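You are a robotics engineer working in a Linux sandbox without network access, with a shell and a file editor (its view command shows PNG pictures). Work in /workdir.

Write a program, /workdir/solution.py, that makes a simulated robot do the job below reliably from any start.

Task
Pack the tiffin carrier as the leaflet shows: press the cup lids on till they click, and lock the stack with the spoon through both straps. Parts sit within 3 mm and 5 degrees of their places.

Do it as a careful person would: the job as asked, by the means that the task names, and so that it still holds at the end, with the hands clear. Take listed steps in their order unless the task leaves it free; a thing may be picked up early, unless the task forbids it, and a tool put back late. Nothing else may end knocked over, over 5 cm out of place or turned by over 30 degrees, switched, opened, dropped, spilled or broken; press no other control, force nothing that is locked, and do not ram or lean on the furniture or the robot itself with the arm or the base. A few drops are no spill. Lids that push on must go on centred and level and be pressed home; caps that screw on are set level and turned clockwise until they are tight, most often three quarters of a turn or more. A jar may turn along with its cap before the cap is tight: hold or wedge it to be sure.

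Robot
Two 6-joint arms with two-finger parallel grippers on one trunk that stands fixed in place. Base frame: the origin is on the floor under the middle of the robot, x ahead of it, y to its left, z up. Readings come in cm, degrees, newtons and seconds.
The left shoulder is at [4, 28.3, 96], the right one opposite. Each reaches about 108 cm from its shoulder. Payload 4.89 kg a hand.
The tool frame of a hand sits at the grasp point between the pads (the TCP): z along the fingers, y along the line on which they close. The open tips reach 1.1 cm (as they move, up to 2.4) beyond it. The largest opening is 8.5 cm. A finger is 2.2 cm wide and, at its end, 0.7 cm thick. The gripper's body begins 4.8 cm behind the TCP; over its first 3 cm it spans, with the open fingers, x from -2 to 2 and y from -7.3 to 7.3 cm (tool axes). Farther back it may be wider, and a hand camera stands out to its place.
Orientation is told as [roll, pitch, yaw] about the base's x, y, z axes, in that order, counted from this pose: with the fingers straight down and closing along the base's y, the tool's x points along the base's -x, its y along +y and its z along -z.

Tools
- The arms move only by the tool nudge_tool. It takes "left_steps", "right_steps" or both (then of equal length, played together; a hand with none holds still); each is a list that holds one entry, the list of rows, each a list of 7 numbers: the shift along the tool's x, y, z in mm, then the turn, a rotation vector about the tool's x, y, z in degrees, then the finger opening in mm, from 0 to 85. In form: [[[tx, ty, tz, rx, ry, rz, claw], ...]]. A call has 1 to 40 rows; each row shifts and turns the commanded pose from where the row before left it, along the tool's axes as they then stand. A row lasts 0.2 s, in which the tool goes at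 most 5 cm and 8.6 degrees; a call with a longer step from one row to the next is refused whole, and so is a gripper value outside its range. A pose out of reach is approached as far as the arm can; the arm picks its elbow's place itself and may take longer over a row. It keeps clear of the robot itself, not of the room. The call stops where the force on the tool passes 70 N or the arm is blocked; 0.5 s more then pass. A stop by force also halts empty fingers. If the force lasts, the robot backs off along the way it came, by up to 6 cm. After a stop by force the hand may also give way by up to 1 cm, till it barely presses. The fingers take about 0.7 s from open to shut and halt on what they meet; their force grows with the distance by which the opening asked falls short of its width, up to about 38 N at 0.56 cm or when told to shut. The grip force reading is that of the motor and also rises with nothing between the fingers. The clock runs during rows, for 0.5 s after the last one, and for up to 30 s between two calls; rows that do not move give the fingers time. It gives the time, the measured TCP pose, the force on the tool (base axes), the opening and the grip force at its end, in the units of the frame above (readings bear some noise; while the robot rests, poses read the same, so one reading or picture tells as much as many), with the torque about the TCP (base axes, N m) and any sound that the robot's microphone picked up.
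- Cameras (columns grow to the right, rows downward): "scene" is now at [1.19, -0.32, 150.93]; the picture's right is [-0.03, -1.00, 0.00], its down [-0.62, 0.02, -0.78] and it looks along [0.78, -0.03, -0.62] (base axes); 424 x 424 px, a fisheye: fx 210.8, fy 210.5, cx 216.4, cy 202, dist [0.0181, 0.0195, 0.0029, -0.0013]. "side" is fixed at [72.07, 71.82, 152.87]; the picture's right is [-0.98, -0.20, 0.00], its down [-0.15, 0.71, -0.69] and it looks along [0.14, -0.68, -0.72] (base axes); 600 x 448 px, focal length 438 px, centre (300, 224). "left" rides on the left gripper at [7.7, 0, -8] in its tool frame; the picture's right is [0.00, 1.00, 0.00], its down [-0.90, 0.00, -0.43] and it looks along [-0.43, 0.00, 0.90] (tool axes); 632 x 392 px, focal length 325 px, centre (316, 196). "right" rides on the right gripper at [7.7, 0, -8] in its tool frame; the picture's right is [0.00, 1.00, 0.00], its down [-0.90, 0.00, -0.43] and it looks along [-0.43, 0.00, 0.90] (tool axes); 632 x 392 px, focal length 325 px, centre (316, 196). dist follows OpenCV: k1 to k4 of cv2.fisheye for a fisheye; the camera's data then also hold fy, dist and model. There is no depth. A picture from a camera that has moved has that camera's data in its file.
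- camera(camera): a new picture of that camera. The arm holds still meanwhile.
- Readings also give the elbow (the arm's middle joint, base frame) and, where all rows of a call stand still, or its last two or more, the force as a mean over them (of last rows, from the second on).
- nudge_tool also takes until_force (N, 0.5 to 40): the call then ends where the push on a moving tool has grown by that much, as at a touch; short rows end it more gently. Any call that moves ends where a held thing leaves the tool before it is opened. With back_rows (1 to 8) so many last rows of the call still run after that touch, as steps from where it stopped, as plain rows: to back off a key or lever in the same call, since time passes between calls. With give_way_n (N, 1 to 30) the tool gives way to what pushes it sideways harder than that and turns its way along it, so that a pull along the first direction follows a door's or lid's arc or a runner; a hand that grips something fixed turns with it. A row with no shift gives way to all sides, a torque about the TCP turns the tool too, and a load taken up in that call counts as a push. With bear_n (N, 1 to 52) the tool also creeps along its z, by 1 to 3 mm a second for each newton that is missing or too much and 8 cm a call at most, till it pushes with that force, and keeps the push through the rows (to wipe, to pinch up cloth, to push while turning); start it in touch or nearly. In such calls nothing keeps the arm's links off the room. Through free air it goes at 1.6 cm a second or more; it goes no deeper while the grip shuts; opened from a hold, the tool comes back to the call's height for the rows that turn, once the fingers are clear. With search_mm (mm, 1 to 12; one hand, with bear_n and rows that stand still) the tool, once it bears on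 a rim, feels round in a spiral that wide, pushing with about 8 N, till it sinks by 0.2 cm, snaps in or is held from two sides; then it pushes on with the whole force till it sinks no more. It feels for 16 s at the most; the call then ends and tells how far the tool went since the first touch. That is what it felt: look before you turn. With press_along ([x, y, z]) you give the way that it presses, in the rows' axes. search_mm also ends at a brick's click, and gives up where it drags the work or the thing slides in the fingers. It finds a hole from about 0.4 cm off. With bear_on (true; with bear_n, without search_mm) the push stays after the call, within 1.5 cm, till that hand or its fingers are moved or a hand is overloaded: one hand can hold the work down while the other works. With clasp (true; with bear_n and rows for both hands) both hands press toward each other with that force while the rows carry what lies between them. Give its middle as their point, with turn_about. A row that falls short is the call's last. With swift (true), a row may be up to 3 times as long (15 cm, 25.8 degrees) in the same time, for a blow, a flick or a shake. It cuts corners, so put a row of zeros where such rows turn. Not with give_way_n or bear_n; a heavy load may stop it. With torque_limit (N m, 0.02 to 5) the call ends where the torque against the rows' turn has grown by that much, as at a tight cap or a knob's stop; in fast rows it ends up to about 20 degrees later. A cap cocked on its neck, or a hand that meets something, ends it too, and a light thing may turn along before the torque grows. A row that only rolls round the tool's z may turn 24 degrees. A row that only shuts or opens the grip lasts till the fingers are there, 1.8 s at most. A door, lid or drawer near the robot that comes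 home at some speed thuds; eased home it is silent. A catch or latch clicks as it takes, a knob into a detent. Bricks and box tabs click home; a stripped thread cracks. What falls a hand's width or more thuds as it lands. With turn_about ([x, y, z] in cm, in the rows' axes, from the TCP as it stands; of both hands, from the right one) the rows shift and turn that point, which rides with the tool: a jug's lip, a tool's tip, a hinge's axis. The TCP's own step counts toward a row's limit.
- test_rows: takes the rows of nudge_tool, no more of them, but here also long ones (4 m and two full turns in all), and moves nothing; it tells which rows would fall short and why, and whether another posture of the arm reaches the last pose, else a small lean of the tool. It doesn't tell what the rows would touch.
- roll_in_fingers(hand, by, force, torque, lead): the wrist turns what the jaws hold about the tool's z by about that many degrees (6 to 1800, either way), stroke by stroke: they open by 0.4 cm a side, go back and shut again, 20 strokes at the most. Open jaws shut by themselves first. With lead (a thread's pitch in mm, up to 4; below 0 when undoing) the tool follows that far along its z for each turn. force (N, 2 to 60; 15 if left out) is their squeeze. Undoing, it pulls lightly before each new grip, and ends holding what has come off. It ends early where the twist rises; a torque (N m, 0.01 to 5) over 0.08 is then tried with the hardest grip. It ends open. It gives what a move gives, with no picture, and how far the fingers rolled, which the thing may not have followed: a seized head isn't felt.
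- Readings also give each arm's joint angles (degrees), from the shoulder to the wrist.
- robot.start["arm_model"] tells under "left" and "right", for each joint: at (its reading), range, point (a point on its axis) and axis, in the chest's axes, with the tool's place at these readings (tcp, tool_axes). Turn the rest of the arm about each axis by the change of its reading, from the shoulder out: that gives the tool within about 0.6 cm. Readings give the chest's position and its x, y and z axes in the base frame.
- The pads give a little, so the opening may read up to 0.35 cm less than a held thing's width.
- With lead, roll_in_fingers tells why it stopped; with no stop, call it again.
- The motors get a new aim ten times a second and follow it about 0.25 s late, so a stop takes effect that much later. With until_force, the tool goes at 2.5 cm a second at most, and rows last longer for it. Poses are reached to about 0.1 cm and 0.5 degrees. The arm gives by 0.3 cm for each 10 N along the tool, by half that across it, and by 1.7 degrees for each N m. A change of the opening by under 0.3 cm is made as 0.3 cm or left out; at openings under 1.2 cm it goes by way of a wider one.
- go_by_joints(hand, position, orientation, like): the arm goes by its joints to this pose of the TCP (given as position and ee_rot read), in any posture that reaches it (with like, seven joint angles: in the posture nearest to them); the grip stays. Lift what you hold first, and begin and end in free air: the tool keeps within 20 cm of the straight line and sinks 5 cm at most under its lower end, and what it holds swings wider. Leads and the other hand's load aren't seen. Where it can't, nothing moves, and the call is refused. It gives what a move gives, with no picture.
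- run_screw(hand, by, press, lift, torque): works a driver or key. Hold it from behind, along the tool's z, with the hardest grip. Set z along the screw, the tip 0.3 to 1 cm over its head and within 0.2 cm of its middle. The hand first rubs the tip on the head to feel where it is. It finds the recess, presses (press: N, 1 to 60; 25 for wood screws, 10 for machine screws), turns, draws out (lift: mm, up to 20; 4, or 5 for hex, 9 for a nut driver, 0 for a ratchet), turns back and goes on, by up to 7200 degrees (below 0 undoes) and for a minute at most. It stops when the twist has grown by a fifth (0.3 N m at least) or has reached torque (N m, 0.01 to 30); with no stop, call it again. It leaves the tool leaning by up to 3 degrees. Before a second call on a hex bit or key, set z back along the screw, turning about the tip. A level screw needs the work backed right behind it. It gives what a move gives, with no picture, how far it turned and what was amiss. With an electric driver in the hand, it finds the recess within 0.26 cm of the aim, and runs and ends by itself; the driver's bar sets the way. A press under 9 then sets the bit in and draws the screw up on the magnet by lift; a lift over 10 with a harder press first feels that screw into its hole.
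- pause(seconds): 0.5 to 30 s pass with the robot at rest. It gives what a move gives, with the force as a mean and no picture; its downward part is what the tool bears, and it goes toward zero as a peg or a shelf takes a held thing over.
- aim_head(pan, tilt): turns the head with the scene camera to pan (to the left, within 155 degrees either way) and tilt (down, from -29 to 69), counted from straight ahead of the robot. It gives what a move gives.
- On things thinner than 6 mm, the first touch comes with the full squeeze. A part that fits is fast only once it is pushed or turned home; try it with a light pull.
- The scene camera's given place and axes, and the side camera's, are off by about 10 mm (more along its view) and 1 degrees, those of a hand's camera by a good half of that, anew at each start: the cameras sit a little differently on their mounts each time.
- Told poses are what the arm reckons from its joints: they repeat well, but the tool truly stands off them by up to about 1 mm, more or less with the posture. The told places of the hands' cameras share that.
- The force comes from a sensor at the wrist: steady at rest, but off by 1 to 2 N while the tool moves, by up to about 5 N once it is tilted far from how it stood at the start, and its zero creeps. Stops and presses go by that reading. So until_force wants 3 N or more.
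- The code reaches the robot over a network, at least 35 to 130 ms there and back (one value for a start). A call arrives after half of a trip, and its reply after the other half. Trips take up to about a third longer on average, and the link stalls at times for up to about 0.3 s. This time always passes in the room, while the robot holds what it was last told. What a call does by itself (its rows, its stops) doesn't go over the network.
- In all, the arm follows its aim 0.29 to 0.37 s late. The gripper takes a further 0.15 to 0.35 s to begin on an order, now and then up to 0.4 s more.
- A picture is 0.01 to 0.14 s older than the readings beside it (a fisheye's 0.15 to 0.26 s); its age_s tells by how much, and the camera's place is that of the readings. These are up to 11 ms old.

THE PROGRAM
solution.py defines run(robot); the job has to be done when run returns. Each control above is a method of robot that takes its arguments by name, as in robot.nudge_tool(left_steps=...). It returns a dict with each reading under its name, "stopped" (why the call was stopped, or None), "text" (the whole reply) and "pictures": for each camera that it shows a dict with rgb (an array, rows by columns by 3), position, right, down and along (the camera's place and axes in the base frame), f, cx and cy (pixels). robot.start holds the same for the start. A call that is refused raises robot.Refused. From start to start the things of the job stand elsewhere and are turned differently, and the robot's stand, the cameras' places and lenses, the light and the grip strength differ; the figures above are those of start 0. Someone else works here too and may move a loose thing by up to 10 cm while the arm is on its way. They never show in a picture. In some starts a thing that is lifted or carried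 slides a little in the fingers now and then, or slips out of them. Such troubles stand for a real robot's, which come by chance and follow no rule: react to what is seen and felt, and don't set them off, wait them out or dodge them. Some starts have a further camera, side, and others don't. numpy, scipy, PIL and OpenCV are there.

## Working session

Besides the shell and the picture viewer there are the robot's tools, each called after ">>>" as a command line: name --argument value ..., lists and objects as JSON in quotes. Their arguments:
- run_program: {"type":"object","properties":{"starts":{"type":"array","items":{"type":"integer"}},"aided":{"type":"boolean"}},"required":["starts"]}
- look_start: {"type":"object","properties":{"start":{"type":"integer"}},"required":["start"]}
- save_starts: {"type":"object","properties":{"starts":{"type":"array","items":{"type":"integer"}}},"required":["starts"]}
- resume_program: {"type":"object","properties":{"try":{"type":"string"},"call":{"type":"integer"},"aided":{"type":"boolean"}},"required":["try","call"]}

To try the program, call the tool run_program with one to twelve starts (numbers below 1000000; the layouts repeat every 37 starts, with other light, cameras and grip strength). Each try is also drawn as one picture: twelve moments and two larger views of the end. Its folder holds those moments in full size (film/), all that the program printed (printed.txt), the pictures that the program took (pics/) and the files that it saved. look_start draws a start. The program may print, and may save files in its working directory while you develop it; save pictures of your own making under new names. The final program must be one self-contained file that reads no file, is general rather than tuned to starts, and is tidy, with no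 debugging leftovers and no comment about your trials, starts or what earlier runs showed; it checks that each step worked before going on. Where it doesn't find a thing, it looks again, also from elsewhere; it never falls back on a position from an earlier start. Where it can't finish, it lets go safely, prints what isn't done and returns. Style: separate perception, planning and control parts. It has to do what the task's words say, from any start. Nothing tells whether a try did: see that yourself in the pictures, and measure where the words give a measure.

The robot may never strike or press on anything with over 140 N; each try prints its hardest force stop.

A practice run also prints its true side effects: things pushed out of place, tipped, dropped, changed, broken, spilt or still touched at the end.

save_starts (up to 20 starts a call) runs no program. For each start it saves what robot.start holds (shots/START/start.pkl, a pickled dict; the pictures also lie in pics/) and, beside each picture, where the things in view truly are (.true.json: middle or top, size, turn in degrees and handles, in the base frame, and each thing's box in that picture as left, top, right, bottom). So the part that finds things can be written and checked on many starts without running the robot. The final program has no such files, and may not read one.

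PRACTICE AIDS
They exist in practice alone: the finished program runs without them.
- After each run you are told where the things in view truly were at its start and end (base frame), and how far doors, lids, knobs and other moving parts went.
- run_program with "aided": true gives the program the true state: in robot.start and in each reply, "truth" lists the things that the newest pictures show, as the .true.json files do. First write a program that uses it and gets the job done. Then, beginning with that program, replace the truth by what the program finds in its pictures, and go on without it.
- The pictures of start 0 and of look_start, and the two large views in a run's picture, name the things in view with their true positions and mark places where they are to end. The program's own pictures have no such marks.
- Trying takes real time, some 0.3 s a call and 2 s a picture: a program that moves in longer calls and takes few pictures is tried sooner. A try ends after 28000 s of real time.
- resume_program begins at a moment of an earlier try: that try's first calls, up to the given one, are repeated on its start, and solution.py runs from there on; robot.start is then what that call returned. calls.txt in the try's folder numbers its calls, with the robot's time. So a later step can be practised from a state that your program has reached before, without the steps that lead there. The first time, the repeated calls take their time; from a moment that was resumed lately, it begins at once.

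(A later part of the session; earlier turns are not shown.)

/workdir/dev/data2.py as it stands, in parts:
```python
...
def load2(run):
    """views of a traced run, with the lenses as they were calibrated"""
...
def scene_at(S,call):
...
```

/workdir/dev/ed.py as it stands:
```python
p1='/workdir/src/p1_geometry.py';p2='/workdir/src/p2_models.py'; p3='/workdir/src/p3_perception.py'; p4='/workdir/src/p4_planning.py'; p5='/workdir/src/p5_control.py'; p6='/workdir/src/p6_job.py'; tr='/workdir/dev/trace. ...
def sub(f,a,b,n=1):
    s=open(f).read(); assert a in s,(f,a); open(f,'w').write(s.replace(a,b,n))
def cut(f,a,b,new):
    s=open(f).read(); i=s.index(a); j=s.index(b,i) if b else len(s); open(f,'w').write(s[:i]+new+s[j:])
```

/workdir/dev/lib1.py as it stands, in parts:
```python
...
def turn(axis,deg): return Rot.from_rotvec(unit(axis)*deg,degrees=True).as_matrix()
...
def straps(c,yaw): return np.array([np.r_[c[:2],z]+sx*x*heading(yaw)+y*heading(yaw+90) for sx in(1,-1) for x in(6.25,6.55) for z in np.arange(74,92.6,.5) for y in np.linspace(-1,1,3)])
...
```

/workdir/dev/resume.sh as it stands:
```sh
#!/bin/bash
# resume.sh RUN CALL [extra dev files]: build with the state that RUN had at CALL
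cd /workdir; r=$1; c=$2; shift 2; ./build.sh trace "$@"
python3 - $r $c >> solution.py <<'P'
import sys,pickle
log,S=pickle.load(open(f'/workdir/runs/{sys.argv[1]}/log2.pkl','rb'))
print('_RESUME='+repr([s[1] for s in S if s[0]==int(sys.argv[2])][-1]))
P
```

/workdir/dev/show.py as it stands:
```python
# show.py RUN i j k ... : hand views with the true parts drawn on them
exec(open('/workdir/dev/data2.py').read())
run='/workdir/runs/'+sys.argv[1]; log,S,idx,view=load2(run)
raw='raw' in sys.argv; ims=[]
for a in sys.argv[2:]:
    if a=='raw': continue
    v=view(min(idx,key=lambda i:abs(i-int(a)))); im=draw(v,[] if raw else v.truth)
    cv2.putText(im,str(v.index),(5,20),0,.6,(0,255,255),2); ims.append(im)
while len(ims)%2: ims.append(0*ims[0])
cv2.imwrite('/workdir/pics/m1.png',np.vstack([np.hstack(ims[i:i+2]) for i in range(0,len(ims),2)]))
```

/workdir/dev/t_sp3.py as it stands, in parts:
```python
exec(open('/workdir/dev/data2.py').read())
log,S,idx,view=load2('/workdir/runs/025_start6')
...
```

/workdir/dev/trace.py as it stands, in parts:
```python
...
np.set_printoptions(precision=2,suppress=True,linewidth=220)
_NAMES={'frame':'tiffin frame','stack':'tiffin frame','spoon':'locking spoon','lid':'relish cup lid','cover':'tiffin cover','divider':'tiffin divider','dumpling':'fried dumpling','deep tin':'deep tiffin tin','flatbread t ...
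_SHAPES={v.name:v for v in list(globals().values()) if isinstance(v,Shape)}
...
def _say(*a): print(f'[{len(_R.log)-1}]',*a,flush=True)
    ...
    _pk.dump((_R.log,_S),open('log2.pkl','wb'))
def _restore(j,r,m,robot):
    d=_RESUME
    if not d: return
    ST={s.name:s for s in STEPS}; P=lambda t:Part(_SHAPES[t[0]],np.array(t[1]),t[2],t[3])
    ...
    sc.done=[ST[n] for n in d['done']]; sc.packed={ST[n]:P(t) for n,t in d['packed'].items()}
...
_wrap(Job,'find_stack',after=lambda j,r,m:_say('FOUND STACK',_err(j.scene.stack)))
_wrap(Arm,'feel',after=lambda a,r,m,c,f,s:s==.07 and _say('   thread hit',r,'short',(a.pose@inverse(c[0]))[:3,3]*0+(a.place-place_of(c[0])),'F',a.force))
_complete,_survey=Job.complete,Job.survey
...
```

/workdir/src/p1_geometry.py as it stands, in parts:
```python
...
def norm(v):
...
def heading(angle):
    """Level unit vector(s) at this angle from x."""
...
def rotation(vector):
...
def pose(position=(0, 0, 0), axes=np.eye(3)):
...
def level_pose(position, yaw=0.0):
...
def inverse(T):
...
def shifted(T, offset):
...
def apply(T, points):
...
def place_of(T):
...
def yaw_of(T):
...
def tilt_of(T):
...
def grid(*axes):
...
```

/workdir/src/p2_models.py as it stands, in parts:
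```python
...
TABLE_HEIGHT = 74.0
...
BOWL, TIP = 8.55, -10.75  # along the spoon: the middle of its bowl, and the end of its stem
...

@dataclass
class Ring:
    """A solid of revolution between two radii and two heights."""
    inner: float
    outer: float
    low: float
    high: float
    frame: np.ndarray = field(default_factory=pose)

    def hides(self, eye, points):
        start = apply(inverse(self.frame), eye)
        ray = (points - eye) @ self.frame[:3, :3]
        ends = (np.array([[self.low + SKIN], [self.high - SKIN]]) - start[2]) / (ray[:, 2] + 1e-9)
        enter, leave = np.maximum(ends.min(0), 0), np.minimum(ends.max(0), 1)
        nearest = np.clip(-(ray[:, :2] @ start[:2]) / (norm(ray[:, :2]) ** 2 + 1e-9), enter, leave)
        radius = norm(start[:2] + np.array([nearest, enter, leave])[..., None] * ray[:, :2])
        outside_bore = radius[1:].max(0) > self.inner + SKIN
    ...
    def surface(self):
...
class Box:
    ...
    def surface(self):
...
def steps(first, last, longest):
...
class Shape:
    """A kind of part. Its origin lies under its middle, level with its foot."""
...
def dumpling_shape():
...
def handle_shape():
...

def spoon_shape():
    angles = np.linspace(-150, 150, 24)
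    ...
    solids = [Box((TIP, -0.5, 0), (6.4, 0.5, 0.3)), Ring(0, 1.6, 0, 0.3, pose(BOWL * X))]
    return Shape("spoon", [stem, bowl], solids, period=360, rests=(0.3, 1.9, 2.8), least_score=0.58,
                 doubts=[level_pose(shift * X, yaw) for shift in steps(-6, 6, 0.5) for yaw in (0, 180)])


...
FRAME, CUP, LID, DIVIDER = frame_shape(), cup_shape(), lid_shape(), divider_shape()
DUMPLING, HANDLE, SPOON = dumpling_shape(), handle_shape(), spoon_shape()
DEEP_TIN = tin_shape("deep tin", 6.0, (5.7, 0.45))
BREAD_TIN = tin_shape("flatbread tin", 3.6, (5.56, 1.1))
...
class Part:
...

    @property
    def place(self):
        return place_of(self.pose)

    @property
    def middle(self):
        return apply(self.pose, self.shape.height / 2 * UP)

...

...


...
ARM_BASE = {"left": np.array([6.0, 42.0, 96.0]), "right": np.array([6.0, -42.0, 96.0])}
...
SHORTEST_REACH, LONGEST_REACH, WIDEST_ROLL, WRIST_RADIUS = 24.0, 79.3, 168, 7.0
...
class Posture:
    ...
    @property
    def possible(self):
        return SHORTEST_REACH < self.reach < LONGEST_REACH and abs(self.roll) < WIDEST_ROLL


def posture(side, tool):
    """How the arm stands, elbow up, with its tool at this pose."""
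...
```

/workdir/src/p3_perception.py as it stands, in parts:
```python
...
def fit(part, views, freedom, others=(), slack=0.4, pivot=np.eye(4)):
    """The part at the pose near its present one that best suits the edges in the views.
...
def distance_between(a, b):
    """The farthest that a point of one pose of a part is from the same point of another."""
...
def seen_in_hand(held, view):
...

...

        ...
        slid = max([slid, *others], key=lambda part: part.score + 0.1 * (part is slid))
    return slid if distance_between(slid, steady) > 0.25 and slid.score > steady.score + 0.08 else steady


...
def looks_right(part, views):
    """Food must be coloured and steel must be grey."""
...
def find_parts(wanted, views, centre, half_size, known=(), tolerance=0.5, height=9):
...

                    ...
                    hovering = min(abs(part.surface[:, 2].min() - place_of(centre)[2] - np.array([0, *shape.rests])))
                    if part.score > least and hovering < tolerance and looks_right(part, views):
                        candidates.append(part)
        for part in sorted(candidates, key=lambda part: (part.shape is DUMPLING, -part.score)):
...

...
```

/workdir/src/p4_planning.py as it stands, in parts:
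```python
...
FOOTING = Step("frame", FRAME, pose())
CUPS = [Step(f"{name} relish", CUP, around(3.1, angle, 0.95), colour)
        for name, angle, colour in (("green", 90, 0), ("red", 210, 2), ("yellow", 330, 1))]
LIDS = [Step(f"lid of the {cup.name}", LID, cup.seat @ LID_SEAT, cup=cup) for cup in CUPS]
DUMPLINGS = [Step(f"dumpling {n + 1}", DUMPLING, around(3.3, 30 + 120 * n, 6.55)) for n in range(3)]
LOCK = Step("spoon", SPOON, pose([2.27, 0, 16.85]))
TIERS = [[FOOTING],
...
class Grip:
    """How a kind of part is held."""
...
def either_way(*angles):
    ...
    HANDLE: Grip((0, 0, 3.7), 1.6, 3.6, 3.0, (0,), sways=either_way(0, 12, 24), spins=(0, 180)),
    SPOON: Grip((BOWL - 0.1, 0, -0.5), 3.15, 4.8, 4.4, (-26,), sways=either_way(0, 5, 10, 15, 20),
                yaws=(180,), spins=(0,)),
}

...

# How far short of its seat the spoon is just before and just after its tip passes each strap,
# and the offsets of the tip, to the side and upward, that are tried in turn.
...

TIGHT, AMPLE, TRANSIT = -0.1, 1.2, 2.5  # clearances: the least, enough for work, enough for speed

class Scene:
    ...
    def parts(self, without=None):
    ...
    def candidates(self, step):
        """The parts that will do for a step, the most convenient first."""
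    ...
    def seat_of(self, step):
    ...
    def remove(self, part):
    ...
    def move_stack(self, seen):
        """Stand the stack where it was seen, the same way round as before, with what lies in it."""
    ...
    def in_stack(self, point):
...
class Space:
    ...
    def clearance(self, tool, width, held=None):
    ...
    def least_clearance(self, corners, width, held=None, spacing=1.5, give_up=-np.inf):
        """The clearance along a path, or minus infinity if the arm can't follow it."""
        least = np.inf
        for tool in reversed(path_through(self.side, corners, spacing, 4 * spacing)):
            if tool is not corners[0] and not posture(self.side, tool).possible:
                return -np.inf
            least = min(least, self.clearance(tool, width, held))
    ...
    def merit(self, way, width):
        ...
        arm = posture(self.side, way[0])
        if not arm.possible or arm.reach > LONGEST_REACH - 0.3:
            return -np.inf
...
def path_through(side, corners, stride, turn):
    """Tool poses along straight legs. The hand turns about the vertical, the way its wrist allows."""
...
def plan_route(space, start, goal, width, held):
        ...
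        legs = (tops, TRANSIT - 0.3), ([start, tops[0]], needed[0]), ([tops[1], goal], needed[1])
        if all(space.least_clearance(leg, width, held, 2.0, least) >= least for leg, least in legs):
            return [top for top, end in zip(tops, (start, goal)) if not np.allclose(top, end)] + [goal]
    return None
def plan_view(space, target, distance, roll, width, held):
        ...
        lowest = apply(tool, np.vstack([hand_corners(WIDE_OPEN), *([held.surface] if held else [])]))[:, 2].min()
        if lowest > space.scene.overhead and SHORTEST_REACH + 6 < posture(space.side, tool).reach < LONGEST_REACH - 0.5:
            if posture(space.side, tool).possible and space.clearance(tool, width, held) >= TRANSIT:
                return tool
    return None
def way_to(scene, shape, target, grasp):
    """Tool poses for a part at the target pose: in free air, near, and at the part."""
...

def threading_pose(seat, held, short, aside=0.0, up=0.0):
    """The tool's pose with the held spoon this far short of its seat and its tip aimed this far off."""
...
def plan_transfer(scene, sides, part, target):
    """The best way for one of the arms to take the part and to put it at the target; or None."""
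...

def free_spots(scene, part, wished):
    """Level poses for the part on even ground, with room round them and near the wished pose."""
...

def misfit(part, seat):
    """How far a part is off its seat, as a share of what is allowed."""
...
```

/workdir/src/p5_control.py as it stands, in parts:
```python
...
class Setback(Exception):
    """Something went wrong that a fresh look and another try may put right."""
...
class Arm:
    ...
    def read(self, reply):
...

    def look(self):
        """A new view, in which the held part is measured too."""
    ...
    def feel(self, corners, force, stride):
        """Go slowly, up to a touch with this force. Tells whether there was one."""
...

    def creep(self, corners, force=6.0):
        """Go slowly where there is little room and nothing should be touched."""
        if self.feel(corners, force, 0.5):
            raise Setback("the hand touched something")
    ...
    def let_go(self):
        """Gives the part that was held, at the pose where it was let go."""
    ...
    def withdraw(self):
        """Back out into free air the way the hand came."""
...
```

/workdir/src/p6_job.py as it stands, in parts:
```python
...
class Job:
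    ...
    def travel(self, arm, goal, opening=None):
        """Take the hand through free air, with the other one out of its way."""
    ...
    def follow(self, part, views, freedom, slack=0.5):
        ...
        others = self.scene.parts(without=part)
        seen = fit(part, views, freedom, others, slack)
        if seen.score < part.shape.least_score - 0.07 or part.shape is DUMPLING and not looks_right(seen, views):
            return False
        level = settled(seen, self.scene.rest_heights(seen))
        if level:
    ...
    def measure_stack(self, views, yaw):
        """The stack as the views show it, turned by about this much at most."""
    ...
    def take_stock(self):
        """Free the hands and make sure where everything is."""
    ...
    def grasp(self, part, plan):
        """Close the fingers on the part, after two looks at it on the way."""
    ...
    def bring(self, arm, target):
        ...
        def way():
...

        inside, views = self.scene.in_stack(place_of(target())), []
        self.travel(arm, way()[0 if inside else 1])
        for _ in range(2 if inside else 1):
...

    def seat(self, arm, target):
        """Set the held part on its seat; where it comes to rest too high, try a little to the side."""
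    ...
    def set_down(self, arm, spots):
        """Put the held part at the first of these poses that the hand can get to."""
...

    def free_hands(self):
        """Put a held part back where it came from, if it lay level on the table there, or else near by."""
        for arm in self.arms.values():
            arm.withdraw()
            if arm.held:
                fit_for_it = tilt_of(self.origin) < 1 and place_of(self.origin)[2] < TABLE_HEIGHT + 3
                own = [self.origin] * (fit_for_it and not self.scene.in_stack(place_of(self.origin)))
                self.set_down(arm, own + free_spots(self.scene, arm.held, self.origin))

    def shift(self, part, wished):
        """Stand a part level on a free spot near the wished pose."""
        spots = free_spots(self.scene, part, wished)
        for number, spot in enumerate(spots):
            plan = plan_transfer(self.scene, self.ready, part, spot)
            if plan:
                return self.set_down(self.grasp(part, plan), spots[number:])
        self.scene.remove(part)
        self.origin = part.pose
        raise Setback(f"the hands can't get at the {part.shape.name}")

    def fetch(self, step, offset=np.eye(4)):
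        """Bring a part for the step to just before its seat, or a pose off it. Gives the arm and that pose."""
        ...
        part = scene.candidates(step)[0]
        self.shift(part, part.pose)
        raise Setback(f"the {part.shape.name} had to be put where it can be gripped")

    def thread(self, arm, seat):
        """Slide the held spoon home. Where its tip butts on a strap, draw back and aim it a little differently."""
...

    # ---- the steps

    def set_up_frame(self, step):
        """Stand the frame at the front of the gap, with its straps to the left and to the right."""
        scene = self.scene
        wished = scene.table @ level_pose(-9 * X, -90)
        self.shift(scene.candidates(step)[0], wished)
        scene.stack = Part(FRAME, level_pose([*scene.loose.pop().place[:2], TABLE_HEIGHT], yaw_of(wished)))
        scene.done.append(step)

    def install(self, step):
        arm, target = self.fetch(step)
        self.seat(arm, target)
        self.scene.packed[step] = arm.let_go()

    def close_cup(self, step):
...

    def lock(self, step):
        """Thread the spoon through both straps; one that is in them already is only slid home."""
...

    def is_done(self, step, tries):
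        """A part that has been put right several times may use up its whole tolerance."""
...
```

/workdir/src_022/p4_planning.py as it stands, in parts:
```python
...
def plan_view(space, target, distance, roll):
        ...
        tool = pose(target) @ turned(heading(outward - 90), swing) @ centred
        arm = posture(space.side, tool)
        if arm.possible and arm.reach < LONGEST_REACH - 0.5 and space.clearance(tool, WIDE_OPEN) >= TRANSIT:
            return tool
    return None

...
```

```bash
cd /workdir; cp -r src src_029; cat > /tmp/e.py <<'E'
exec(open('/workdir/dev/ed.py').read())
# B strain
sub(p2,'''    def possible(self):
        return SHORTEST_REACH < self.reach < LONGEST_REACH and abs(self.roll) < WIDEST_ROLL
''','''    def strain(self):
        """By how much the arm is beyond its limits; below zero while it is within them."""
        return max(SHORTEST_REACH - self.reach, self.reach - LONGEST_REACH, abs(self.roll) - WIDEST_ROLL)
''')
sub(p4,'''        least = np.inf
        for tool in reversed(path_through(self.side, corners, spacing, 4 * spacing)):
            if tool is not corners[0] and not posture(self.side, tool).possible:
''','''        least, allowed = np.inf, max(posture(self.side, corners[0]).strain + 0.1, 0)
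        for tool in reversed(path_through(self.side, corners, spacing, 4 * spacing)):
            if posture(self.side, tool).strain > allowed:
''')
sub(p4,"if not arm.possible or arm.reach > LONGEST_REACH - 0.3:","if arm.strain > -0.3:")
sub(p4,'''        if lowest > space.scene.overhead and SHORTEST_REACH + 6 < posture(space.side, tool).reach < LONGEST_REACH - 0.5:
            if posture(space.side, tool).possible and space.clearance(tool, width, held) >= TRANSIT:
''','''        arm = posture(space.side, tool)
        if lowest > space.scene.overhead and arm.reach > SHORTEST_REACH + 6 and arm.strain < -0.5:
            if space.clearance(tool, width, held) >= TRANSIT:
''')
sub(p4,'''        if all(space.least_clearance(leg, width, held, 2.0, least) >= least for leg, least in legs):
''','''        if posture(space.side, tops[1]).strain > 0:
            continue
        if all(space.least_clearance(leg, width, held, 2.0, least) >= least for leg, least in legs):
''')
# C spoon
sub(p2,"def spoon_shape():","def spoon_shape(name):")
sub(p2,'''return Shape("spoon", [stem, bowl], solids''','''return Shape(name, [stem, bowl], solids''')
sub(p2,'''DUMPLING, HANDLE, SPOON = dumpling_shape(), handle_shape(), spoon_shape()
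''','''DUMPLING, HANDLE = dumpling_shape(), handle_shape()
SPOON, THREADED_SPOON = spoon_shape("spoon"), spoon_shape("threaded spoon")
''')
sub(p4,"pose([2.27, 0, 16.85])","pose([2.27, 0, 16.93])")
sub(p4,'''    SPOON: Grip((BOWL - 0.1, 0, -0.5), 3.15, 4.8, 4.4, (-26,), sways=either_way(0, 5, 10, 15, 20),
                yaws=(180,), spins=(0,)),
''','''    SPOON: Grip((3.55, 0, -0.55), 1.0, 2.0, 2.0, (-22,), either_way(0, 5, 10, 15, 20), yaws=(180,), spins=(0,)),
    THREADED_SPOON: Grip((BOWL - 0.1, 0, -1.0), 3.15, 4.8, 4.4, (-26,), either_way(0, 4), yaws=(180,), spins=(0,)),
''')
cut(p4,"# How far short of its seat the spoon is just before","TIGHT, AMPLE, TRANSIT",'''
@dataclass
class Passage:
    """The spoon's way through one strap, by how far short of its seat it is."""
    before: float  # just before its tip enters the strap's window
    beyond: float  # just after
    end: float  # where the fingers let go of it
    lift: float  # of the middle of its stem


WINDOW_PLAY = 0.15  # by which the stem is over its seat when it is in the middle of a window
NEAR_STRAP, FAR_STRAP = Passage(16.7, 14.2, 2.6, WINDOW_PLAY), Passage(3.0, 1.4, 0.0, 0.0)
AIMS = [(aside, up) for aside in (0, 0.4, -0.4) for up in (0, 0.2, -0.2, 0.4, -0.4, 0.6, -0.6)]  # of the tip

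WORKING_REACH = 84.0  # from the nearer arm's base to a carrier that a hand can still get into
''')
cut(p4,"def threading_pose(","@dataclass\nclass Transfer",'''def threading_pose(seat, held, passage, short, aim):
    """The tool's pose with the held spoon this far short of its seat and its tip aimed this far off.

    The spoon swings about the point that lies in the near strap when the tip is at the far one.
    """
    (aside, up), span = aim, 12.8
    swing = pose(axes=rotation(np.degrees([0, up + WINDOW_PLAY - passage.lift, -aside]) / span))
    spoon = seat @ pose([short + TIP + span, 0, passage.lift]) @ swing @ pose(-(TIP + span) * X)
    return spoon @ inverse(held.pose)


''')
cut(p6,"    def thread(self, arm, seat):","    # ---- the steps",'''    def thread(self, arm, seat, passage):
        """Slide the held spoon through a strap. Where its tip butts, draw back and aim a little differently."""
        def at(short, aim):
            return [threading_pose(seat, arm.held, passage, short, aim)]

        aim = AIMS[0]
        if place_of(inverse(seat) @ arm.pose @ arm.held.pose)[0] > passage.beyond:
            for aim in AIMS:
                arm.creep(at(passage.before, aim))
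                arm.way_out = at(passage.before + 1, aim)
                if not arm.feel(at(passage.beyond, aim), 3.0, 0.07):
                    break
            else:
                raise Setback("the spoon won't go through the strap")
        arm.creep(at(passage.end, aim), force=4.0, stride=0.25)

    def leave_spoon(self, arm, step):
        """Let go of the spoon where it is in the straps."""
        arm.way_out = way_to(self.scene, arm.held.shape, arm.pose @ arm.held.pose, inverse(arm.held.pose))[1::-1]
        self.scene.packed[step] = arm.let_go()

''')
cut(p6,"    def lock(self, step):","    def is_done(",'''    def start_spoon(self, step):
        """Take the spoon by its stem and thread it as far as the fingers can go with it."""
        arm, target = self.fetch(step, pose((NEAR_STRAP.before + 4) * X))
        arm.creep([target @ inverse(arm.held.pose)])
        view = arm.look()
        self.measure_stack([view], yaw=0.1)
        self.thread(arm, self.scene.seat_of(step), NEAR_STRAP)
        self.leave_spoon(arm, step)

    def finish_spoon(self, step):
        """Take the spoon by its bowl and slide it home."""
        scene, found = self.scene, self.scene.candidates(step)[0]
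        scene.remove(found)
        scene.packed[step] = spoon = replace(found, shape=THREADED_SPOON)
        plan = plan_transfer(scene, self.ready, spoon, scene.seat_of(step))
        if plan is None:
            raise Setback("the hands can't get at the spoon")
        arm = self.grasp(spoon, plan)
        along = apply(inverse(spoon.pose), found.place)[0]  # as seen from all round, better than by two looks
        arm.held.pose = arm.held.pose @ pose(along * X)
        try:
            self.thread(arm, scene.seat_of(step), FAR_STRAP)
        finally:
            if arm.held:
                self.leave_spoon(arm, step)

    def lock(self, step):
        def threaded():
            return self.scene.candidates(step)[0].place[2] > TABLE_HEIGHT + 10

        if not threaded():
            self.start_spoon(step)
            self.take_stock()
            self.stack_views = []
        if threaded():
            self.finish_spoon(step)

''')
sub(p5,'''    def creep(self, corners, force=6.0):
        """Go slowly where there is little room and nothing should be touched."""
        if self.feel(corners, force, 0.5):''','''    def creep(self, corners, force=6.0, stride=0.5):
        """Go slowly where there is little room and nothing should be touched."""
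        if self.feel(corners, force, stride):''')
# D enter
cut(p6,"        inside, views = self.scene.in_stack(place_of(target())), []\n        self.travel(arm, way()","    def seat(self, arm, target):",'''        inside = self.scene.in_stack(place_of(target()))
        self.travel(arm, way()[0 if inside else 1])
        views = [arm.look()]
        if inside:
            self.scene.move_stack(self.measure_stack(views, yaw=0.1))
            self.enter(arm, *way()[:2])
            self.scene.move_stack(self.measure_stack([*views, arm.look()], yaw=0.1))
        arm.way_out = way()[1::-1]

    def enter(self, arm, outer, near):
        """Go down between the straps; where the part lands on one of them, try a little to the side."""
        for aside in (0, 0.2, -0.2, 0.35, -0.35):
            offset = aside * self.scene.stack.pose[:3, 0]
            arm.way_out = [shifted(outer, offset)]
            arm.creep(arm.way_out)
            if not arm.feel([shifted(near, offset)], 5.0, 0.25):
                return
        raise Setback(f"the {arm.held.shape.name} won't go in between the straps")

''')
# A, E
cut(p6,"    def free_hands(self):","    def fetch(self, step",'''    def free_hands(self):
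        """Put a held part back where it came from, if it lay level on the table there, or else near by."""
        for arm in self.arms.values():
            arm.withdraw()
            if arm.held:
                spots, place = free_spots(self.scene, arm.held, self.origin), place_of(self.origin)
                if tilt_of(self.origin) < 1 and place[2] < TABLE_HEIGHT + 3 and not self.scene.in_stack(place):
                    spots.insert(0, self.origin)
                self.set_down(arm, spots)

    def shift(self, part, spots):
        """Stand a part level on the first of these spots that it can be taken to."""
        for number, spot in enumerate(spots):
            plan = plan_transfer(self.scene, self.ready, part, spot)
            if plan:
                return self.set_down(self.grasp(part, plan), spots[number:])
        self.scene.remove(part)
        self.origin = part.pose
        raise Setback(f"the hands can't get at the {part.shape.name}")

''')
sub(p6,"self.shift(part, part.pose)","self.shift(part, free_spots(scene, part, part.pose))")
cut(p6,"    def set_up_frame(self, step):","    def install(",'''    def set_up_frame(self, step):
        """Stand the frame near its site, well within reach. If there is no room for it, make some."""
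        scene, frame = self.scene, self.scene.candidates(step)[0]
        spots = free_spots(scene, frame, scene.site)
        if not spots:
            others = [part for part in scene.loose if part is not frame]
            nearest = min(others, key=lambda part: norm(part.surface - place_of(scene.site)).min())
            return self.shift(nearest, free_spots(scene, nearest, nearest.pose))
        self.shift(frame, spots)
        scene.stack = Part(FRAME, level_pose([*scene.loose.pop().place[:2], TABLE_HEIGHT], yaw_of(scene.site)))
        scene.done.append(step)

''')
sub(p4,'''    @property
    def overhead(self):''','''    @property
    def site(self):
        """The best pose for the frame: at the front of the gap, with its straps to the left and the right."""
        return self.table @ level_pose(-9 * X, -90)

    @property
    def overhead(self):''')
cut(p4,"def free_spots(","def misfit(",'''def reach_to(point):
    return min(norm((point - base)[:2]) for base in ARM_BASE.values())


def free_spots(scene, part, wished):
    """Level poses for the part on even ground, with room round them and near the wished pose."""
    others, farthest = scene.parts(without=part), np.inf
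    if part.shape is FRAME:
        farthest = max(WORKING_REACH, reach_to(place_of(scene.site)) + 1)
    elif scene.stack is None:
        others.append(Part(FRAME, scene.site))
    taken = np.vstack([other.surface[::3, :2] for other in others])
    rim = (part.shape.radius + 1) * heading(np.arange(0, 360, 30))
    ranked = []
    for spot in apply(scene.table, grid(steps(-9, 9, 1), steps(-44, 44, 1), [0]).reshape(-1, 3)):
        ground = scene.ground(spot + rim)
        room = norm(taken - spot[:2]).min(initial=np.inf) - part.shape.radius
        if np.ptp(ground) == 0 and room > 1 and reach_to(spot) < farthest:
            spot[2] = ground[0]
            ranked.append((min(room, 5) - 0.3 * norm((spot - place_of(wished))[:2]), spot))
    ranked.sort(key=lambda entry: -entry[0])
    return [level_pose(spot, yaw_of(wished)) for _, spot in ranked[:60:5]]


''')
sub(p3,"distance_between(slid, steady) > 0.25","distance_between(slid, steady) > 0.3")
sub(tr,"'spoon':'locking spoon',","'spoon':'locking spoon','threaded spoon':'locking spoon',")
E
python3 /tmp/e.py; grep -n "possible" src/*.py; dev/resume.sh 029_start0 584; cat > /tmp/t.py <<'E'
exec(open('/workdir/dev/data2.py').read())
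log,S,idx,view=load2('/workdir/runs/029_start22')
sc=scene_at(S,85); fr=sc.candidates(FOOTING)[0]; print(place_of(sc.site),[place_of(s) for s in free_spots(sc,fr,sc.site)][:4])
for x in (82,84,86):
    sc=scene_at(S,218); st=replace(sc.stack,pose=level_pose([x,-8,74],-88)); sc.move_stack(st)
    out=[]
    for step in CUPS[1:]:
        p=plan_transfer(sc,['right','left'],sc.candidates(step)[0],sc.seat_of(step)); out.append(p and (p.side,round(p.merit,2)))
        sc.remove(sc.candidates(step)[0]); sc.packed[step]=Part(CUP,sc.seat_of(step))
    for step in LIDS:
        p=plan_transfer(sc,['right','left'],sc.candidates(step)[0],sc.seat_of(step)); out.append(p and (p.side,round(p.merit,2)))
    print(x,reach_to(st.place),out)
E
OMP_NUM_THREADS=1 python3 /tmp/t.py
```

```text
[ 74.64 -10.39  74.  ] [array([81.54, -7.17, 74.  ]), array([79.65, 20.78, 75.6 ]), array([75.68, 19.66, 75.6 ]), array([80.61, 21.82, 75.6 ])]
82 83.2586331859946 [('right', np.float64(0.63)), ('right', np.float64(0.31)), ('right', np.float64(0.82)), ('right', np.float64(0.75)), ('right', np.float64(0.71))]
84 85.0881895447306 [('right', np.float64(0.32)), None, ('right', np.float64(0.8)), ('right', np.float64(0.71)), ('right', np.float64(0.61))]
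86 86.92525524840292 [('right', np.float64(-0.04)), None, ('right', np.float64(0.76)), ('right', np.float64(0.66)), ('right', np.float64(0.57))]
```

>>> resume_program --try "029_start0" --call 584 --aided true

```text
start 0: the program ran to its end; ended at 1750 s after 270 calls; force stops 0; side effects: none; picture: runs/030_start0/film.png
truly, at the start (base frame, cm): tiffin frame middle [86.4, -4.1, 83.2], turned 8.0 degrees; deep tiffin tin middle [80.3, 12.1, 78.6], turned -97.0 degrees; tiffin cover middle [81.2, 34.8, 76.6], turned -106.0 degrees; flatbread tin middle [98.2, 36.1, 77.4], turned -106.0 degrees; relish cup middle [76.0, -21.5, 77.1], turned 90.0 degrees; tiffin divider middle [94.4, -46.2, 77.4], turned 101.0 degrees; fried dumpling middle [90.9, -21.0, 77.4], turned 90.0 degrees; relish cup middle [76.0, -29.3, 77.1], turned 90.0 degrees; deep tiffin tin middle [97.1, 16.7, 78.6], turned 88.0 degrees; fried dumpling middle [87.6, -28.4, 77.4], turned -155.0 degrees; tiffin handle middle [97.5, -26.5, 79.1], turned -90.0 degrees; relish cup middle [76.0, -37.1, 77.1], turned 90.0 degrees; fried dumpling middle [90.9, -34.6, 77.4], turned 170.0 degrees; locking spoon middle [103.3, -30.0, 76.7], turned -90.0 degrees; relish cup lid middle [83.7, -21.5, 76.7], turned 90.0 degrees; relish cup lid middle [80.6, -46.3, 76.7], turned -54.0 degrees
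truly, at the end (base frame, cm): tiffin frame middle [80.4, -5.5, 83.2], turned 90.0 degrees; deep tiffin tin middle [80.3, -5.5, 77.4], turned -173.0 degrees; tiffin cover middle [80.3, -5.6, 89.5], turned -81.0 degrees; flatbread tin middle [80.3, -5.5, 87.2], turned -142.0 degrees; relish cup middle [83.5, -5.6, 76.4], turned 64.0 degrees; tiffin divider middle [79.6, -6.8, 82.2], turned 151.0 degrees; fried dumpling middle [81.9, -2.6, 82.2], turned 149.0 degrees; relish cup middle [78.7, -2.9, 76.4], turned 9.0 degrees; deep tiffin tin middle [80.2, -5.5, 82.9], turned 99.0 degrees; fried dumpling middle [81.9, -8.5, 82.2], turned 144.0 degrees; tiffin handle middle [80.4, -5.4, 93.3], turned -90.0 degrees; relish cup middle [78.7, -8.2, 76.4], turned 171.0 degrees; fried dumpling middle [77.0, -5.6, 82.2], turned 170.0 degrees; locking spoon middle [80.4, -10.4, 91.5], turned -90.0 degrees; relish cup lid middle [78.7, -2.9, 78.6], turned 49.0 degrees; relish cup lid middle [83.5, -5.6, 78.6], turned -10.0 degrees
Setback: the hands can't get at the spoon.
Setback: the hands can't get at the spoon.
Setback: the hands can't get at the spoon.
Setback: the hands can't get at the spoon.
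Setback: the hands can't get at the spoon.
Setback: the hands can't get at the spoon.
Setback: the hands can't get at the spoon.
Setback: the hands can't get at the spoon.
Setback: the hands can't get at the spoon.
Setback: the hands can't get at the spoon.
Setback: the hands can't get at the spoon.
Stopped: too many tries have failed. Not done: spoon
```

```bash
cd /workdir; head -24 runs/030_start0/out.txt | cut -c1-170; python3 dev/calls.py 030_start0 12-34 | cut -c1-170;  python3 dev/show.py 030_start0 13 20 22 36 raw
```

```text
[7]    stack 3 stack s0.51 tilt 0.0/0 err [-0.05 -0.03  0.12] yaw 0.5
[7]   stock
[7] PICK spoon [103.27 -29.89  76.8 ] right slant 29 merit -0.25 t=5 sim=1287
[12]    follow 2 True spoon s0.80 tilt 0.0/0 err [-0.03  0.09  0.  ] yaw 0.1 raw s0.81 z 76.84 t 0.2
[19]    held spoon s0.54 tilt 0.1/0 err [ 0.09  0.09 -0.11] yaw 0.4 moved [-0.01  0.14  0.   -0.   -0.   -0.06]
[21]    held spoon s0.54 tilt 0.2/0 err [-0.02  0.07 -0.09] yaw 0.3 moved [-0.01  0.02  0.    0.   -0.    0.1 ]
[21]    stack 1 stack s0.35 tilt 0.0/0 err [-0.02  0.   -0.  ] yaw 0.5
[23]    thread hit False short [ 0.08 -0.15 -0.19] F [-1.2  -0.16 -2.05]
[36]    stack 3 stack s0.52 tilt 0.0/0 err [-0.04 -0.01  0.1 ] yaw 0.7
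[36]    follow 3 False spoon s0.80 tilt 0.1/16 err [ 0.03  0.13 -0.63] yaw 0.5 raw s0.44 z 91.53 t 14.8
[36] look over [103.27 -29.91  76.8 ] ['spoon']
[49]    now missing [] spoon s0.64 tilt 62.6 at [105.3  -37.71  75.76]
[49]   stock
[55]    stack 3 stack s0.51 tilt 0.0/0 err [-0.04 -0.02  0.07] yaw 0.5
[55]   stock
Setback: the hands can't get at the spoon.
[61]    stack 3 stack s0.50 tilt 0.0/0 err [-0.04 -0.    0.07] yaw 0.3
[61] look over [ 80.1   -2.43 100.54] ['spoon']
[74]    now missing ['spoon'] 
[74] look over [105.3  -37.71  75.76] ['spoon']
[85]    now missing [] spoon s0.64 tilt 66.5 at [105.43 -37.86  75.57]
[85]   stock
Setback: the hands can't get at the spoon.
[91]    stack 3 stack s0.51 tilt 0.0/0 err [-0.04 -0.    0.07] yaw 0.3
12 camera
13 r 9 uf 6.0 claw 20.0 t 1298.2 [102.5, -34.31, 78.69] [-21.5, -20.5, 97.8] F [-0.67, -0.22, -1.1] T [0.12, -0.14, 0.01] w 2.01 gf 0.0  
14 r 1 uf None claw 0.0 t 1299.5 [102.5, -34.32, 78.62] [-21.5, -20.5, 97.8] F [-1.11, -0.05, -0.9] T [0.08, -0.24, -0.05] w 1.05 gf 38.4  
15 r 2 uf None claw 0.0 t 1300.6 [102.5, -34.31, 78.62] [-21.5, -20.5, 97.8] F [-1.24, -0.09, -1.03] T [0.15, -0.25, -0.04] w 1.05 gf 37.7  
16 r 10 uf 9.0 claw 0.0 t 1303.3 [102.49, -34.29, 82.2] [-21.6, -21.0, 98.3] F [-0.75, 0.18, -2.23] T [0.11, -0.22, -0.06] w 1.05 gf 38.3  
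17 r 7 uf None claw 0.0 t 1305.5 [100.47, -34.4, 96.29] [-21.6, -21.0, 98.3] F [-0.63, -0.09, -1.86] T [0.12, -0.09, 0.01] w 1.05 gf 37.6  
18 r 9 uf None claw 0.0 t 1308.1 [79.72, -32.88, 96.29] [-21.3, -20.6, 98.2] F [-1.11, 0.01, -2.22] T [0.1, -0.13, 0.0] w 1.05 gf 37.9  
19 camera
20 r 9 uf 6.0 claw 0.0 t 1310.8 [79.86, -32.97, 92.84] [-21.3, -20.6, 98.2] F [-0.65, -0.41, -1.37] T [0.18, -0.14, 0.03] w 1.05 gf 37.6  
21 camera
22 r 11 uf 6.0 claw 0.0 t 1314.1 [79.92, -28.95, 93.0] [-21.3, -20.6, 98.2] F [-0.9, -0.32, -1.71] T [0.14, -0.23, -0.02] w 1.05 gf 37.6  
23 r 38 uf 3.0 claw 0.0 t 1322.5 [79.96, -26.59, 92.82] [-21.3, -20.6, 98.2] F [-1.2, -0.16, -2.05] T [0.14, -0.23, -0.04] w 1.05 gf 38.0  
24 r 40 uf 4.0 claw 0.0 t 1331.2 [79.81, -16.68, 92.91] [-21.3, -20.6, 98.1] F [-0.8, -0.2, -1.8] T [0.15, -0.19, -0.01] w 1.05 gf 37.6  
25 r 10 uf 4.0 claw 0.0 t 1333.9 [79.79, -14.73, 92.9] [-21.3, -20.6, 98.2] F [-0.48, -0.19, -2.07] T [0.14, -0.15, 0.01] w 1.05 gf 37.9  
26 r 1 uf None claw 20.0 t 1335.3 [79.78, -14.75, 93.01] [-21.3, -20.6, 98.2] F [-0.76, -0.03, -2.11] T [0.13, -0.2, -0.02] w 2.01 gf 0.0  
27 r 2 uf None claw 20.0 t 1336.4 [79.78, -14.74, 93.01] [-21.3, -20.6, 98.2] F [-0.82, 0.0, -1.99] T [0.12, -0.2, -0.03] w 2.01 gf 0.0  
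28 r 9 uf 9.0 claw 20.0 t 1338.9 [79.77, -14.73, 96.34] [-21.3, -20.6, 98.2] F [-0.51, -0.46, -2.16] T [0.21, -0.2, 0.01] w 2.01 gf 0.1  
29 r 9 uf 9.0 claw 20.0 t 1341.4 [79.87, -14.63, 99.51] [-21.3, -20.6, 98.2] F [-1.09, -0.14, -2.06] T [0.2, -0.21, -0.02] w 2.01 gf 0.1  
30 r 4 uf None claw 85.0 t 1343.0 [79.8, -14.64, 106.7] [-21.3, -20.7, 98.3] F [-0.68, -0.63, -1.76] T [0.27, -0.23, 0.0] w 8.52 gf 0.1  
31 r 8 uf None claw 85.0 t 1345.3 [81.82, -8.45, 106.69] [-2.9, 1.2, 131.8] F [-0.02, 0.16, 0.06] T [0.01, 0.02, 0.02] w 8.52 gf 0.0  
32 camera
33 r 16 uf None claw 85.0 t 1349.5 [77.05, -6.45, 106.56] [0.1, -0.1, 17.0] F [0.76, 0.75, -0.51] T [-0.11, 0.11, 0.03] w 8.52 gf 0.1  
34 camera
```

View /workdir/pics/m1.png

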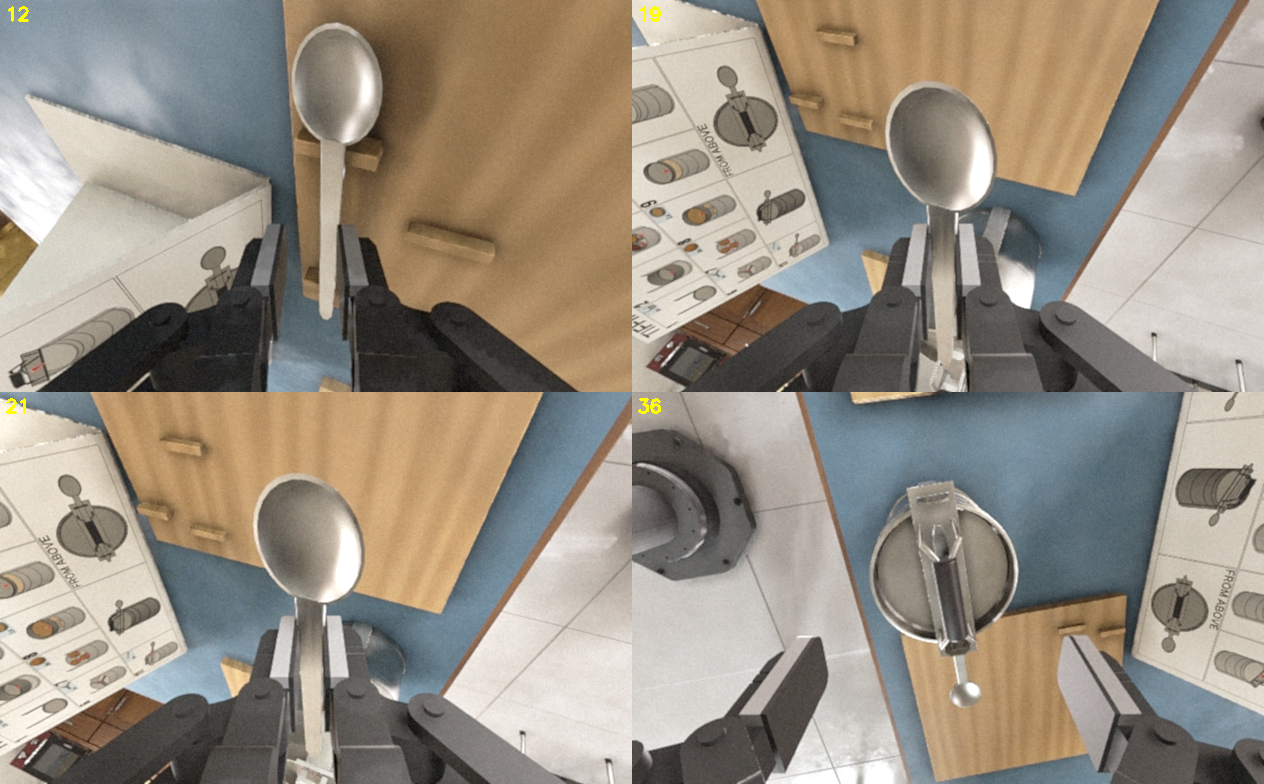

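```bash
cd /workdir; cat > /tmp/e.py <<'E'
exec(open('/workdir/dev/ed.py').read())
cut(p4,"\n@dataclass\nclass Passage:","WORKING_REACH",'''# How far short of its seat the spoon is just before its tip comes to each strap and once it is in the
# strap's window, and the offsets of the tip, to the side and upward, that are tried in turn.
NEAR_STRAP, FAR_STRAP = (16.7, 14.7), (3.0, 2.05)
AIMS = [(aside, up) for aside in (0, 0.4, -0.4) for up in (0, 0.2, -0.2, 0.4, -0.4, 0.6, -0.6)]
WINDOW_PLAY = 0.15  # by which the stem is over its seat when it is in the middle of a window

''')
cut(p4,"def threading_pose(","@dataclass\nclass Transfer",'''def threading_pose(seat, held, short, aside, up):
    """The tool's pose with the held spoon this far short of its seat and its tip aimed this far off.

    The spoon swings about the point that lies in the near strap when the tip is at the far one.
    """
    span = 12.8
    swing = pose(axes=rotation(np.degrees([0, up, -aside]) / span))
    return seat @ pose([short + TIP + span, 0, WINDOW_PLAY]) @ swing @ pose(-(TIP + span) * X) @ inverse(held.pose)


''')
sub(p4,"Grip((3.55, 0, -0.55)","Grip((3.6, 0, -0.55)")
cut(p6,"    def thread(self, arm, seat, passage):","    def leave_spoon(",'''    def thread(self, arm, seat, strap, first_aim):
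        """Slide the held spoon's tip into a strap's window. Where it butts, draw back and aim differently.

        Gives the aim that did it, or None.
        """
        def at(short):
            return [threading_pose(seat, arm.held, short, *aim)]

        before, within = strap
        for aim in np.add(first_aim, AIMS):
            arm.creep(at(before), 4.0, 0.25)
            arm.way_out = at(NEAR_STRAP[0] + 1)
            arm.feel(at(within - 0.5), 3.0, 0.07)
            if arm.short_of(seat) < within:
                return aim
        return None

''')
cut(p6,"    def start_spoon(self, step):","    def lock(self, step):",'''    def start_spoon(self, step):
        """Take the spoon by its stem and thread it till the fingers come up to the near strap."""
        arm, target = self.fetch(step, pose((NEAR_STRAP[0] + 4) * X))
        arm.creep([target @ inverse(arm.held.pose)])
        self.measure_stack([arm.look()], yaw=0.1)
        aim = self.thread(arm, self.scene.seat_of(step), NEAR_STRAP, (0, 0))
        if aim is None:
            raise Setback("the spoon won't go into the strap")
        self.thread(arm, self.scene.seat_of(step), FAR_STRAP, aim)
        self.leave_spoon(arm, step)

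    def finish_spoon(self, step):
        """Take the spoon by its bowl and slide it home."""
        scene, found, seat = self.scene, self.scene.candidates(step)[0], self.scene.seat_of(step)
        scene.remove(found)
        scene.packed[step] = spoon = replace(found, shape=THREADED_SPOON)
        plan = plan_transfer(scene, self.ready, spoon, seat)
        if plan is None:
            raise Setback("the hands can't get at the spoon")
        arm = self.grasp(spoon, plan)
        along = apply(inverse(spoon.pose), found.place)[0]  # as seen from all round, better than by two looks
        arm.held.pose = arm.held.pose @ pose(along * X)
        try:
            aim = (0, 0) if arm.short_of(seat) < FAR_STRAP[1] else self.thread(arm, seat, FAR_STRAP, (0, 0))
            if aim is not None:
                arm.creep([threading_pose(seat, arm.held, 0, *aim)], 4.0, 0.1)
        finally:
            if arm.held:
                self.leave_spoon(arm, step)

''')
sub(p5,'''    def look(self):''','''    def short_of(self, seat):
        """How far the held part is out along the seat's x."""
        return place_of(inverse(seat) @ self.pose @ self.held.pose)[0]

    def look(self):''')
sub(p6,'''        seen = fit(part, views, freedom, others, slack)
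        if seen.score''','''        seen = fit(part, views, freedom, others, slack)
        if distance_between(seen, part) > 2 * slack:
            seen = fit(seen, views, freedom, others, slack)
        if seen.score''')
sub(p3,'''                    if part.score > least and hovering < tolerance and looks_right(part, views):
''','''                    upright = tilt_of(part.pose) < max(shape.leans, default=0) + 20
                    if part.score > least and hovering < tolerance and upright and looks_right(part, views):
''')
sub(tr,"_say('   thread hit',r,'short',(a.pose@inverse(c[0]))[:3,3]*0+(a.place-place_of(c[0])),'F',a.force)","_say('   thread hit',r,f'short {a.short_of(_J.scene.seat_of(LOCK)):.2f}',(a.place-place_of(c[0])),'F',a.force)")
sub(tr,"def _restore(j,r,m,robot):\n","def _restore(j,r,m,robot):\n    global _J; _J=j\n")
E
python3 /tmp/e.py; grep -n "leans" src/p2_models.py | head -4; dev/resume.sh 029_start0 584
```

```text
120:    def __init__(self, name, edges, solids, period=0, leans=(), rests=(0, BOARD_THICKNESS),
124:        self.leans = leans  # tilts at which it rests when it hangs over a board's edge
141:                 leans=[15], patch=circle(3, floor[1]), food=floor[1] > 1, least_score=0.45)
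146:    return Shape("cup", edges, [Ring(2.04, 2.35, 0, 3), Ring(0, 2.04, 0, 1.8)], leans=[25, 38],
```

>>> resume_program --try "029_start0" --call 584 --aided true

```text
start 0: the program ran to its end; ended at 2464 s after 579 calls; force stops 0; side effects: none; picture: runs/031_start0/film.png
truly, at the start (base frame, cm): tiffin frame middle [86.4, -4.1, 83.2], turned 8.0 degrees; deep tiffin tin middle [80.3, 12.1, 78.6], turned -97.0 degrees; tiffin cover middle [81.2, 34.8, 76.6], turned -106.0 degrees; flatbread tin middle [98.2, 36.1, 77.4], turned -106.0 degrees; relish cup middle [76.0, -21.5, 77.1], turned 90.0 degrees; tiffin divider middle [94.4, -46.2, 77.4], turned 101.0 degrees; fried dumpling middle [90.9, -21.0, 77.4], turned 90.0 degrees; relish cup middle [76.0, -29.3, 77.1], turned 90.0 degrees; deep tiffin tin middle [97.1, 16.7, 78.6], turned 88.0 degrees; fried dumpling middle [87.6, -28.4, 77.4], turned -155.0 degrees; tiffin handle middle [97.5, -26.5, 79.1], turned -90.0 degrees; relish cup middle [76.0, -37.1, 77.1], turned 90.0 degrees; fried dumpling middle [90.9, -34.6, 77.4], turned 170.0 degrees; locking spoon middle [103.3, -30.0, 76.7], turned -90.0 degrees; relish cup lid middle [83.7, -21.5, 76.7], turned 90.0 degrees; relish cup lid middle [80.6, -46.3, 76.7], turned -54.0 degrees
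truly, at the end (base frame, cm): tiffin frame middle [80.4, -5.5, 83.2], turned 90.0 degrees; deep tiffin tin middle [80.3, -5.5, 77.4], turned -173.0 degrees; tiffin cover middle [80.4, -5.5, 89.5], turned -81.0 degrees; flatbread tin middle [80.3, -5.5, 87.2], turned -142.0 degrees; deep tiffin tin middle [80.2, -5.5, 82.9], turned 99.0 degrees; tiffin handle middle [80.3, -5.4, 93.3], turned -90.0 degrees; locking spoon middle [80.3, -7.8, 90.9], turned -90.0 degrees
Setback: the carrier isn't where it was.
Setback: the carrier isn't where it was.
Setback: the carrier isn't where it was.
Setback: the carrier isn't where it was.
Setback: the carrier isn't where it was.
Setback: the carrier isn't where it was.
Setback: the carrier isn't where it was.
Setback: the carrier isn't where it was.
Setback: the carrier isn't where it was.
The carrier is packed and locked.
```

```bash
cd /workdir; head -34 runs/031_start0/out.txt | cut -c1-170
```

```text
[7]    stack 3 stack s0.50 tilt 0.0/0 err [-0.05 -0.02  0.11] yaw 0.3
[7]   stock
[7] PICK spoon [103.27 -29.89  76.8 ] right slant 29 merit -0.25 t=5 sim=1287
[12]    follow 2 True spoon s0.82 tilt 0.0/0 err [-0.04  0.11  0.  ] yaw 0.1 raw s0.83 z 76.84 t 0.2
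[19]    held spoon s0.55 tilt 0.1/0 err [ 0.   -0.01  0.01] yaw 0.2 moved [-0.02  0.14  0.   -0.   -0.    0.01]
[21]    held spoon s0.59 tilt 0.0/0 err [-0.06  0.06 -0.03] yaw 0.2 moved [-0.01  0.02  0.   -0.   -0.    0.06]
[21]    stack 1 stack s0.31 tilt 0.0/0 err [-0.08  0.04  0.09] yaw 0.3
Setback: the carrier isn't where it was.
[26]    held spoon s0.55 tilt 30.1/30 err [-0.1   0.04 -0.03] yaw 0.3 moved [ 0.02  0.02  0.   -0.    0.   -0.05]
[28]    held spoon s0.58 tilt 29.9/30 err [ 0.    0.08 -0.02] yaw 0.3 moved [ 0.   -0.01  0.   -0.    0.   -0.19]
[30]    held spoon s0.56 tilt 29.5/30 err [ 0.04 -0.01 -0.05] yaw -0.3 moved [-0.01  0.    0.   -0.    0.    0.28]
[32]    held spoon s0.51 tilt 31.1/32 err [-0.04 -0.09  0.02] yaw 0.1 moved [-0.   -0.01  0.   -0.    0.   -0.26]
[34]    held spoon s0.48 tilt 38.5/39 err [-0.04 -0.05 -0.04] yaw 0.6 moved [ 0.01 -0.    0.   -0.    0.   -0.03]
[34] FOUND STACK stack s0.00 tilt 0.0/0 err [-0.54  0.03  0.05] yaw 0.6
[38]    held spoon s0.74 tilt 0.1/1 err [-0.   -0.    0.05] yaw 0.3 moved [-0.01  0.01  0.   -0.    0.    0.02]
[41]    lowered 0.02 miss [ 0.04 -0.02  0.02] F [-0.5 -0.5 -0.7] w 1.05
[52]    stack 3 stack s0.48 tilt 0.0/0 err [-0.07 -0.01  0.09] yaw 0.5
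[52] look over [ 79.93 -32.99  92.82] []
[64]    now missing [] spoon s0.82 tilt 0.3/0 err [0.03 0.1  0.04] yaw -0.2
[64]   stock
[64] PICK spoon [103.33 -29.9   76.84] right slant 29 merit -0.23 t=73 sim=1401
[69]    follow 2 True spoon s0.82 tilt 0.0/0 err [0.01 0.13 0.  ] yaw -0.4 raw s0.82 z 76.85 t 0.2
[76]    held spoon s0.57 tilt 0.1/0 err [ 0.01  0.05 -0.11] yaw 0.4 moved [-0.01  0.13  0.   -0.   -0.   -0.08]
[78]    held spoon s0.56 tilt 0.1/0 err [ 0.01  0.08 -0.11] yaw 0.3 moved [ 0.    0.02  0.    0.   -0.    0.11]
[78]    stack 1 stack s0.28 tilt 0.0/0 err [-0.07 -0.2   0.08] yaw 0.5
Setback: the carrier isn't where it was.
[83]    held spoon s0.58 tilt 30.2/30 err [-0.06  0.08 -0.13] yaw 0.2 moved [-0.    0.03  0.   -0.    0.    0.04]
[85]    held spoon s0.57 tilt 29.7/30 err [-0.    0.09 -0.12] yaw 0.4 moved [-0.   -0.01 -0.   -0.   -0.   -0.26]
[87]    held spoon s0.55 tilt 29.6/30 err [ 0.06 -0.01 -0.11] yaw -0.2 moved [-0.   -0.    0.   -0.   -0.    0.22]
[89]    held spoon s0.50 tilt 31.4/32 err [ 0.07 -0.11 -0.14] yaw 0.3 moved [-0.01 -0.01  0.   -0.   -0.   -0.12]
[91]    held spoon s0.53 tilt 37.9/38 err [-0.13 -0.07 -0.13] yaw 0.1 moved [ 0.02 -0.    0.   -0.    0.    0.1 ]
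[91] FOUND STACK stack s0.00 tilt 0.0/0 err [-0.51 -0.05  0.05] yaw 0.8
[95]    held spoon s0.72 tilt 0.2/1 err [ 0.    0.11 -0.05] yaw 0.7 moved [-0.06  0.01 -0.    0.   -0.   -0.18]
[98]    lowered 0.01 miss [-0.01  0.    0.01] F [-0.1  1.  -0.3] w 1.05
```

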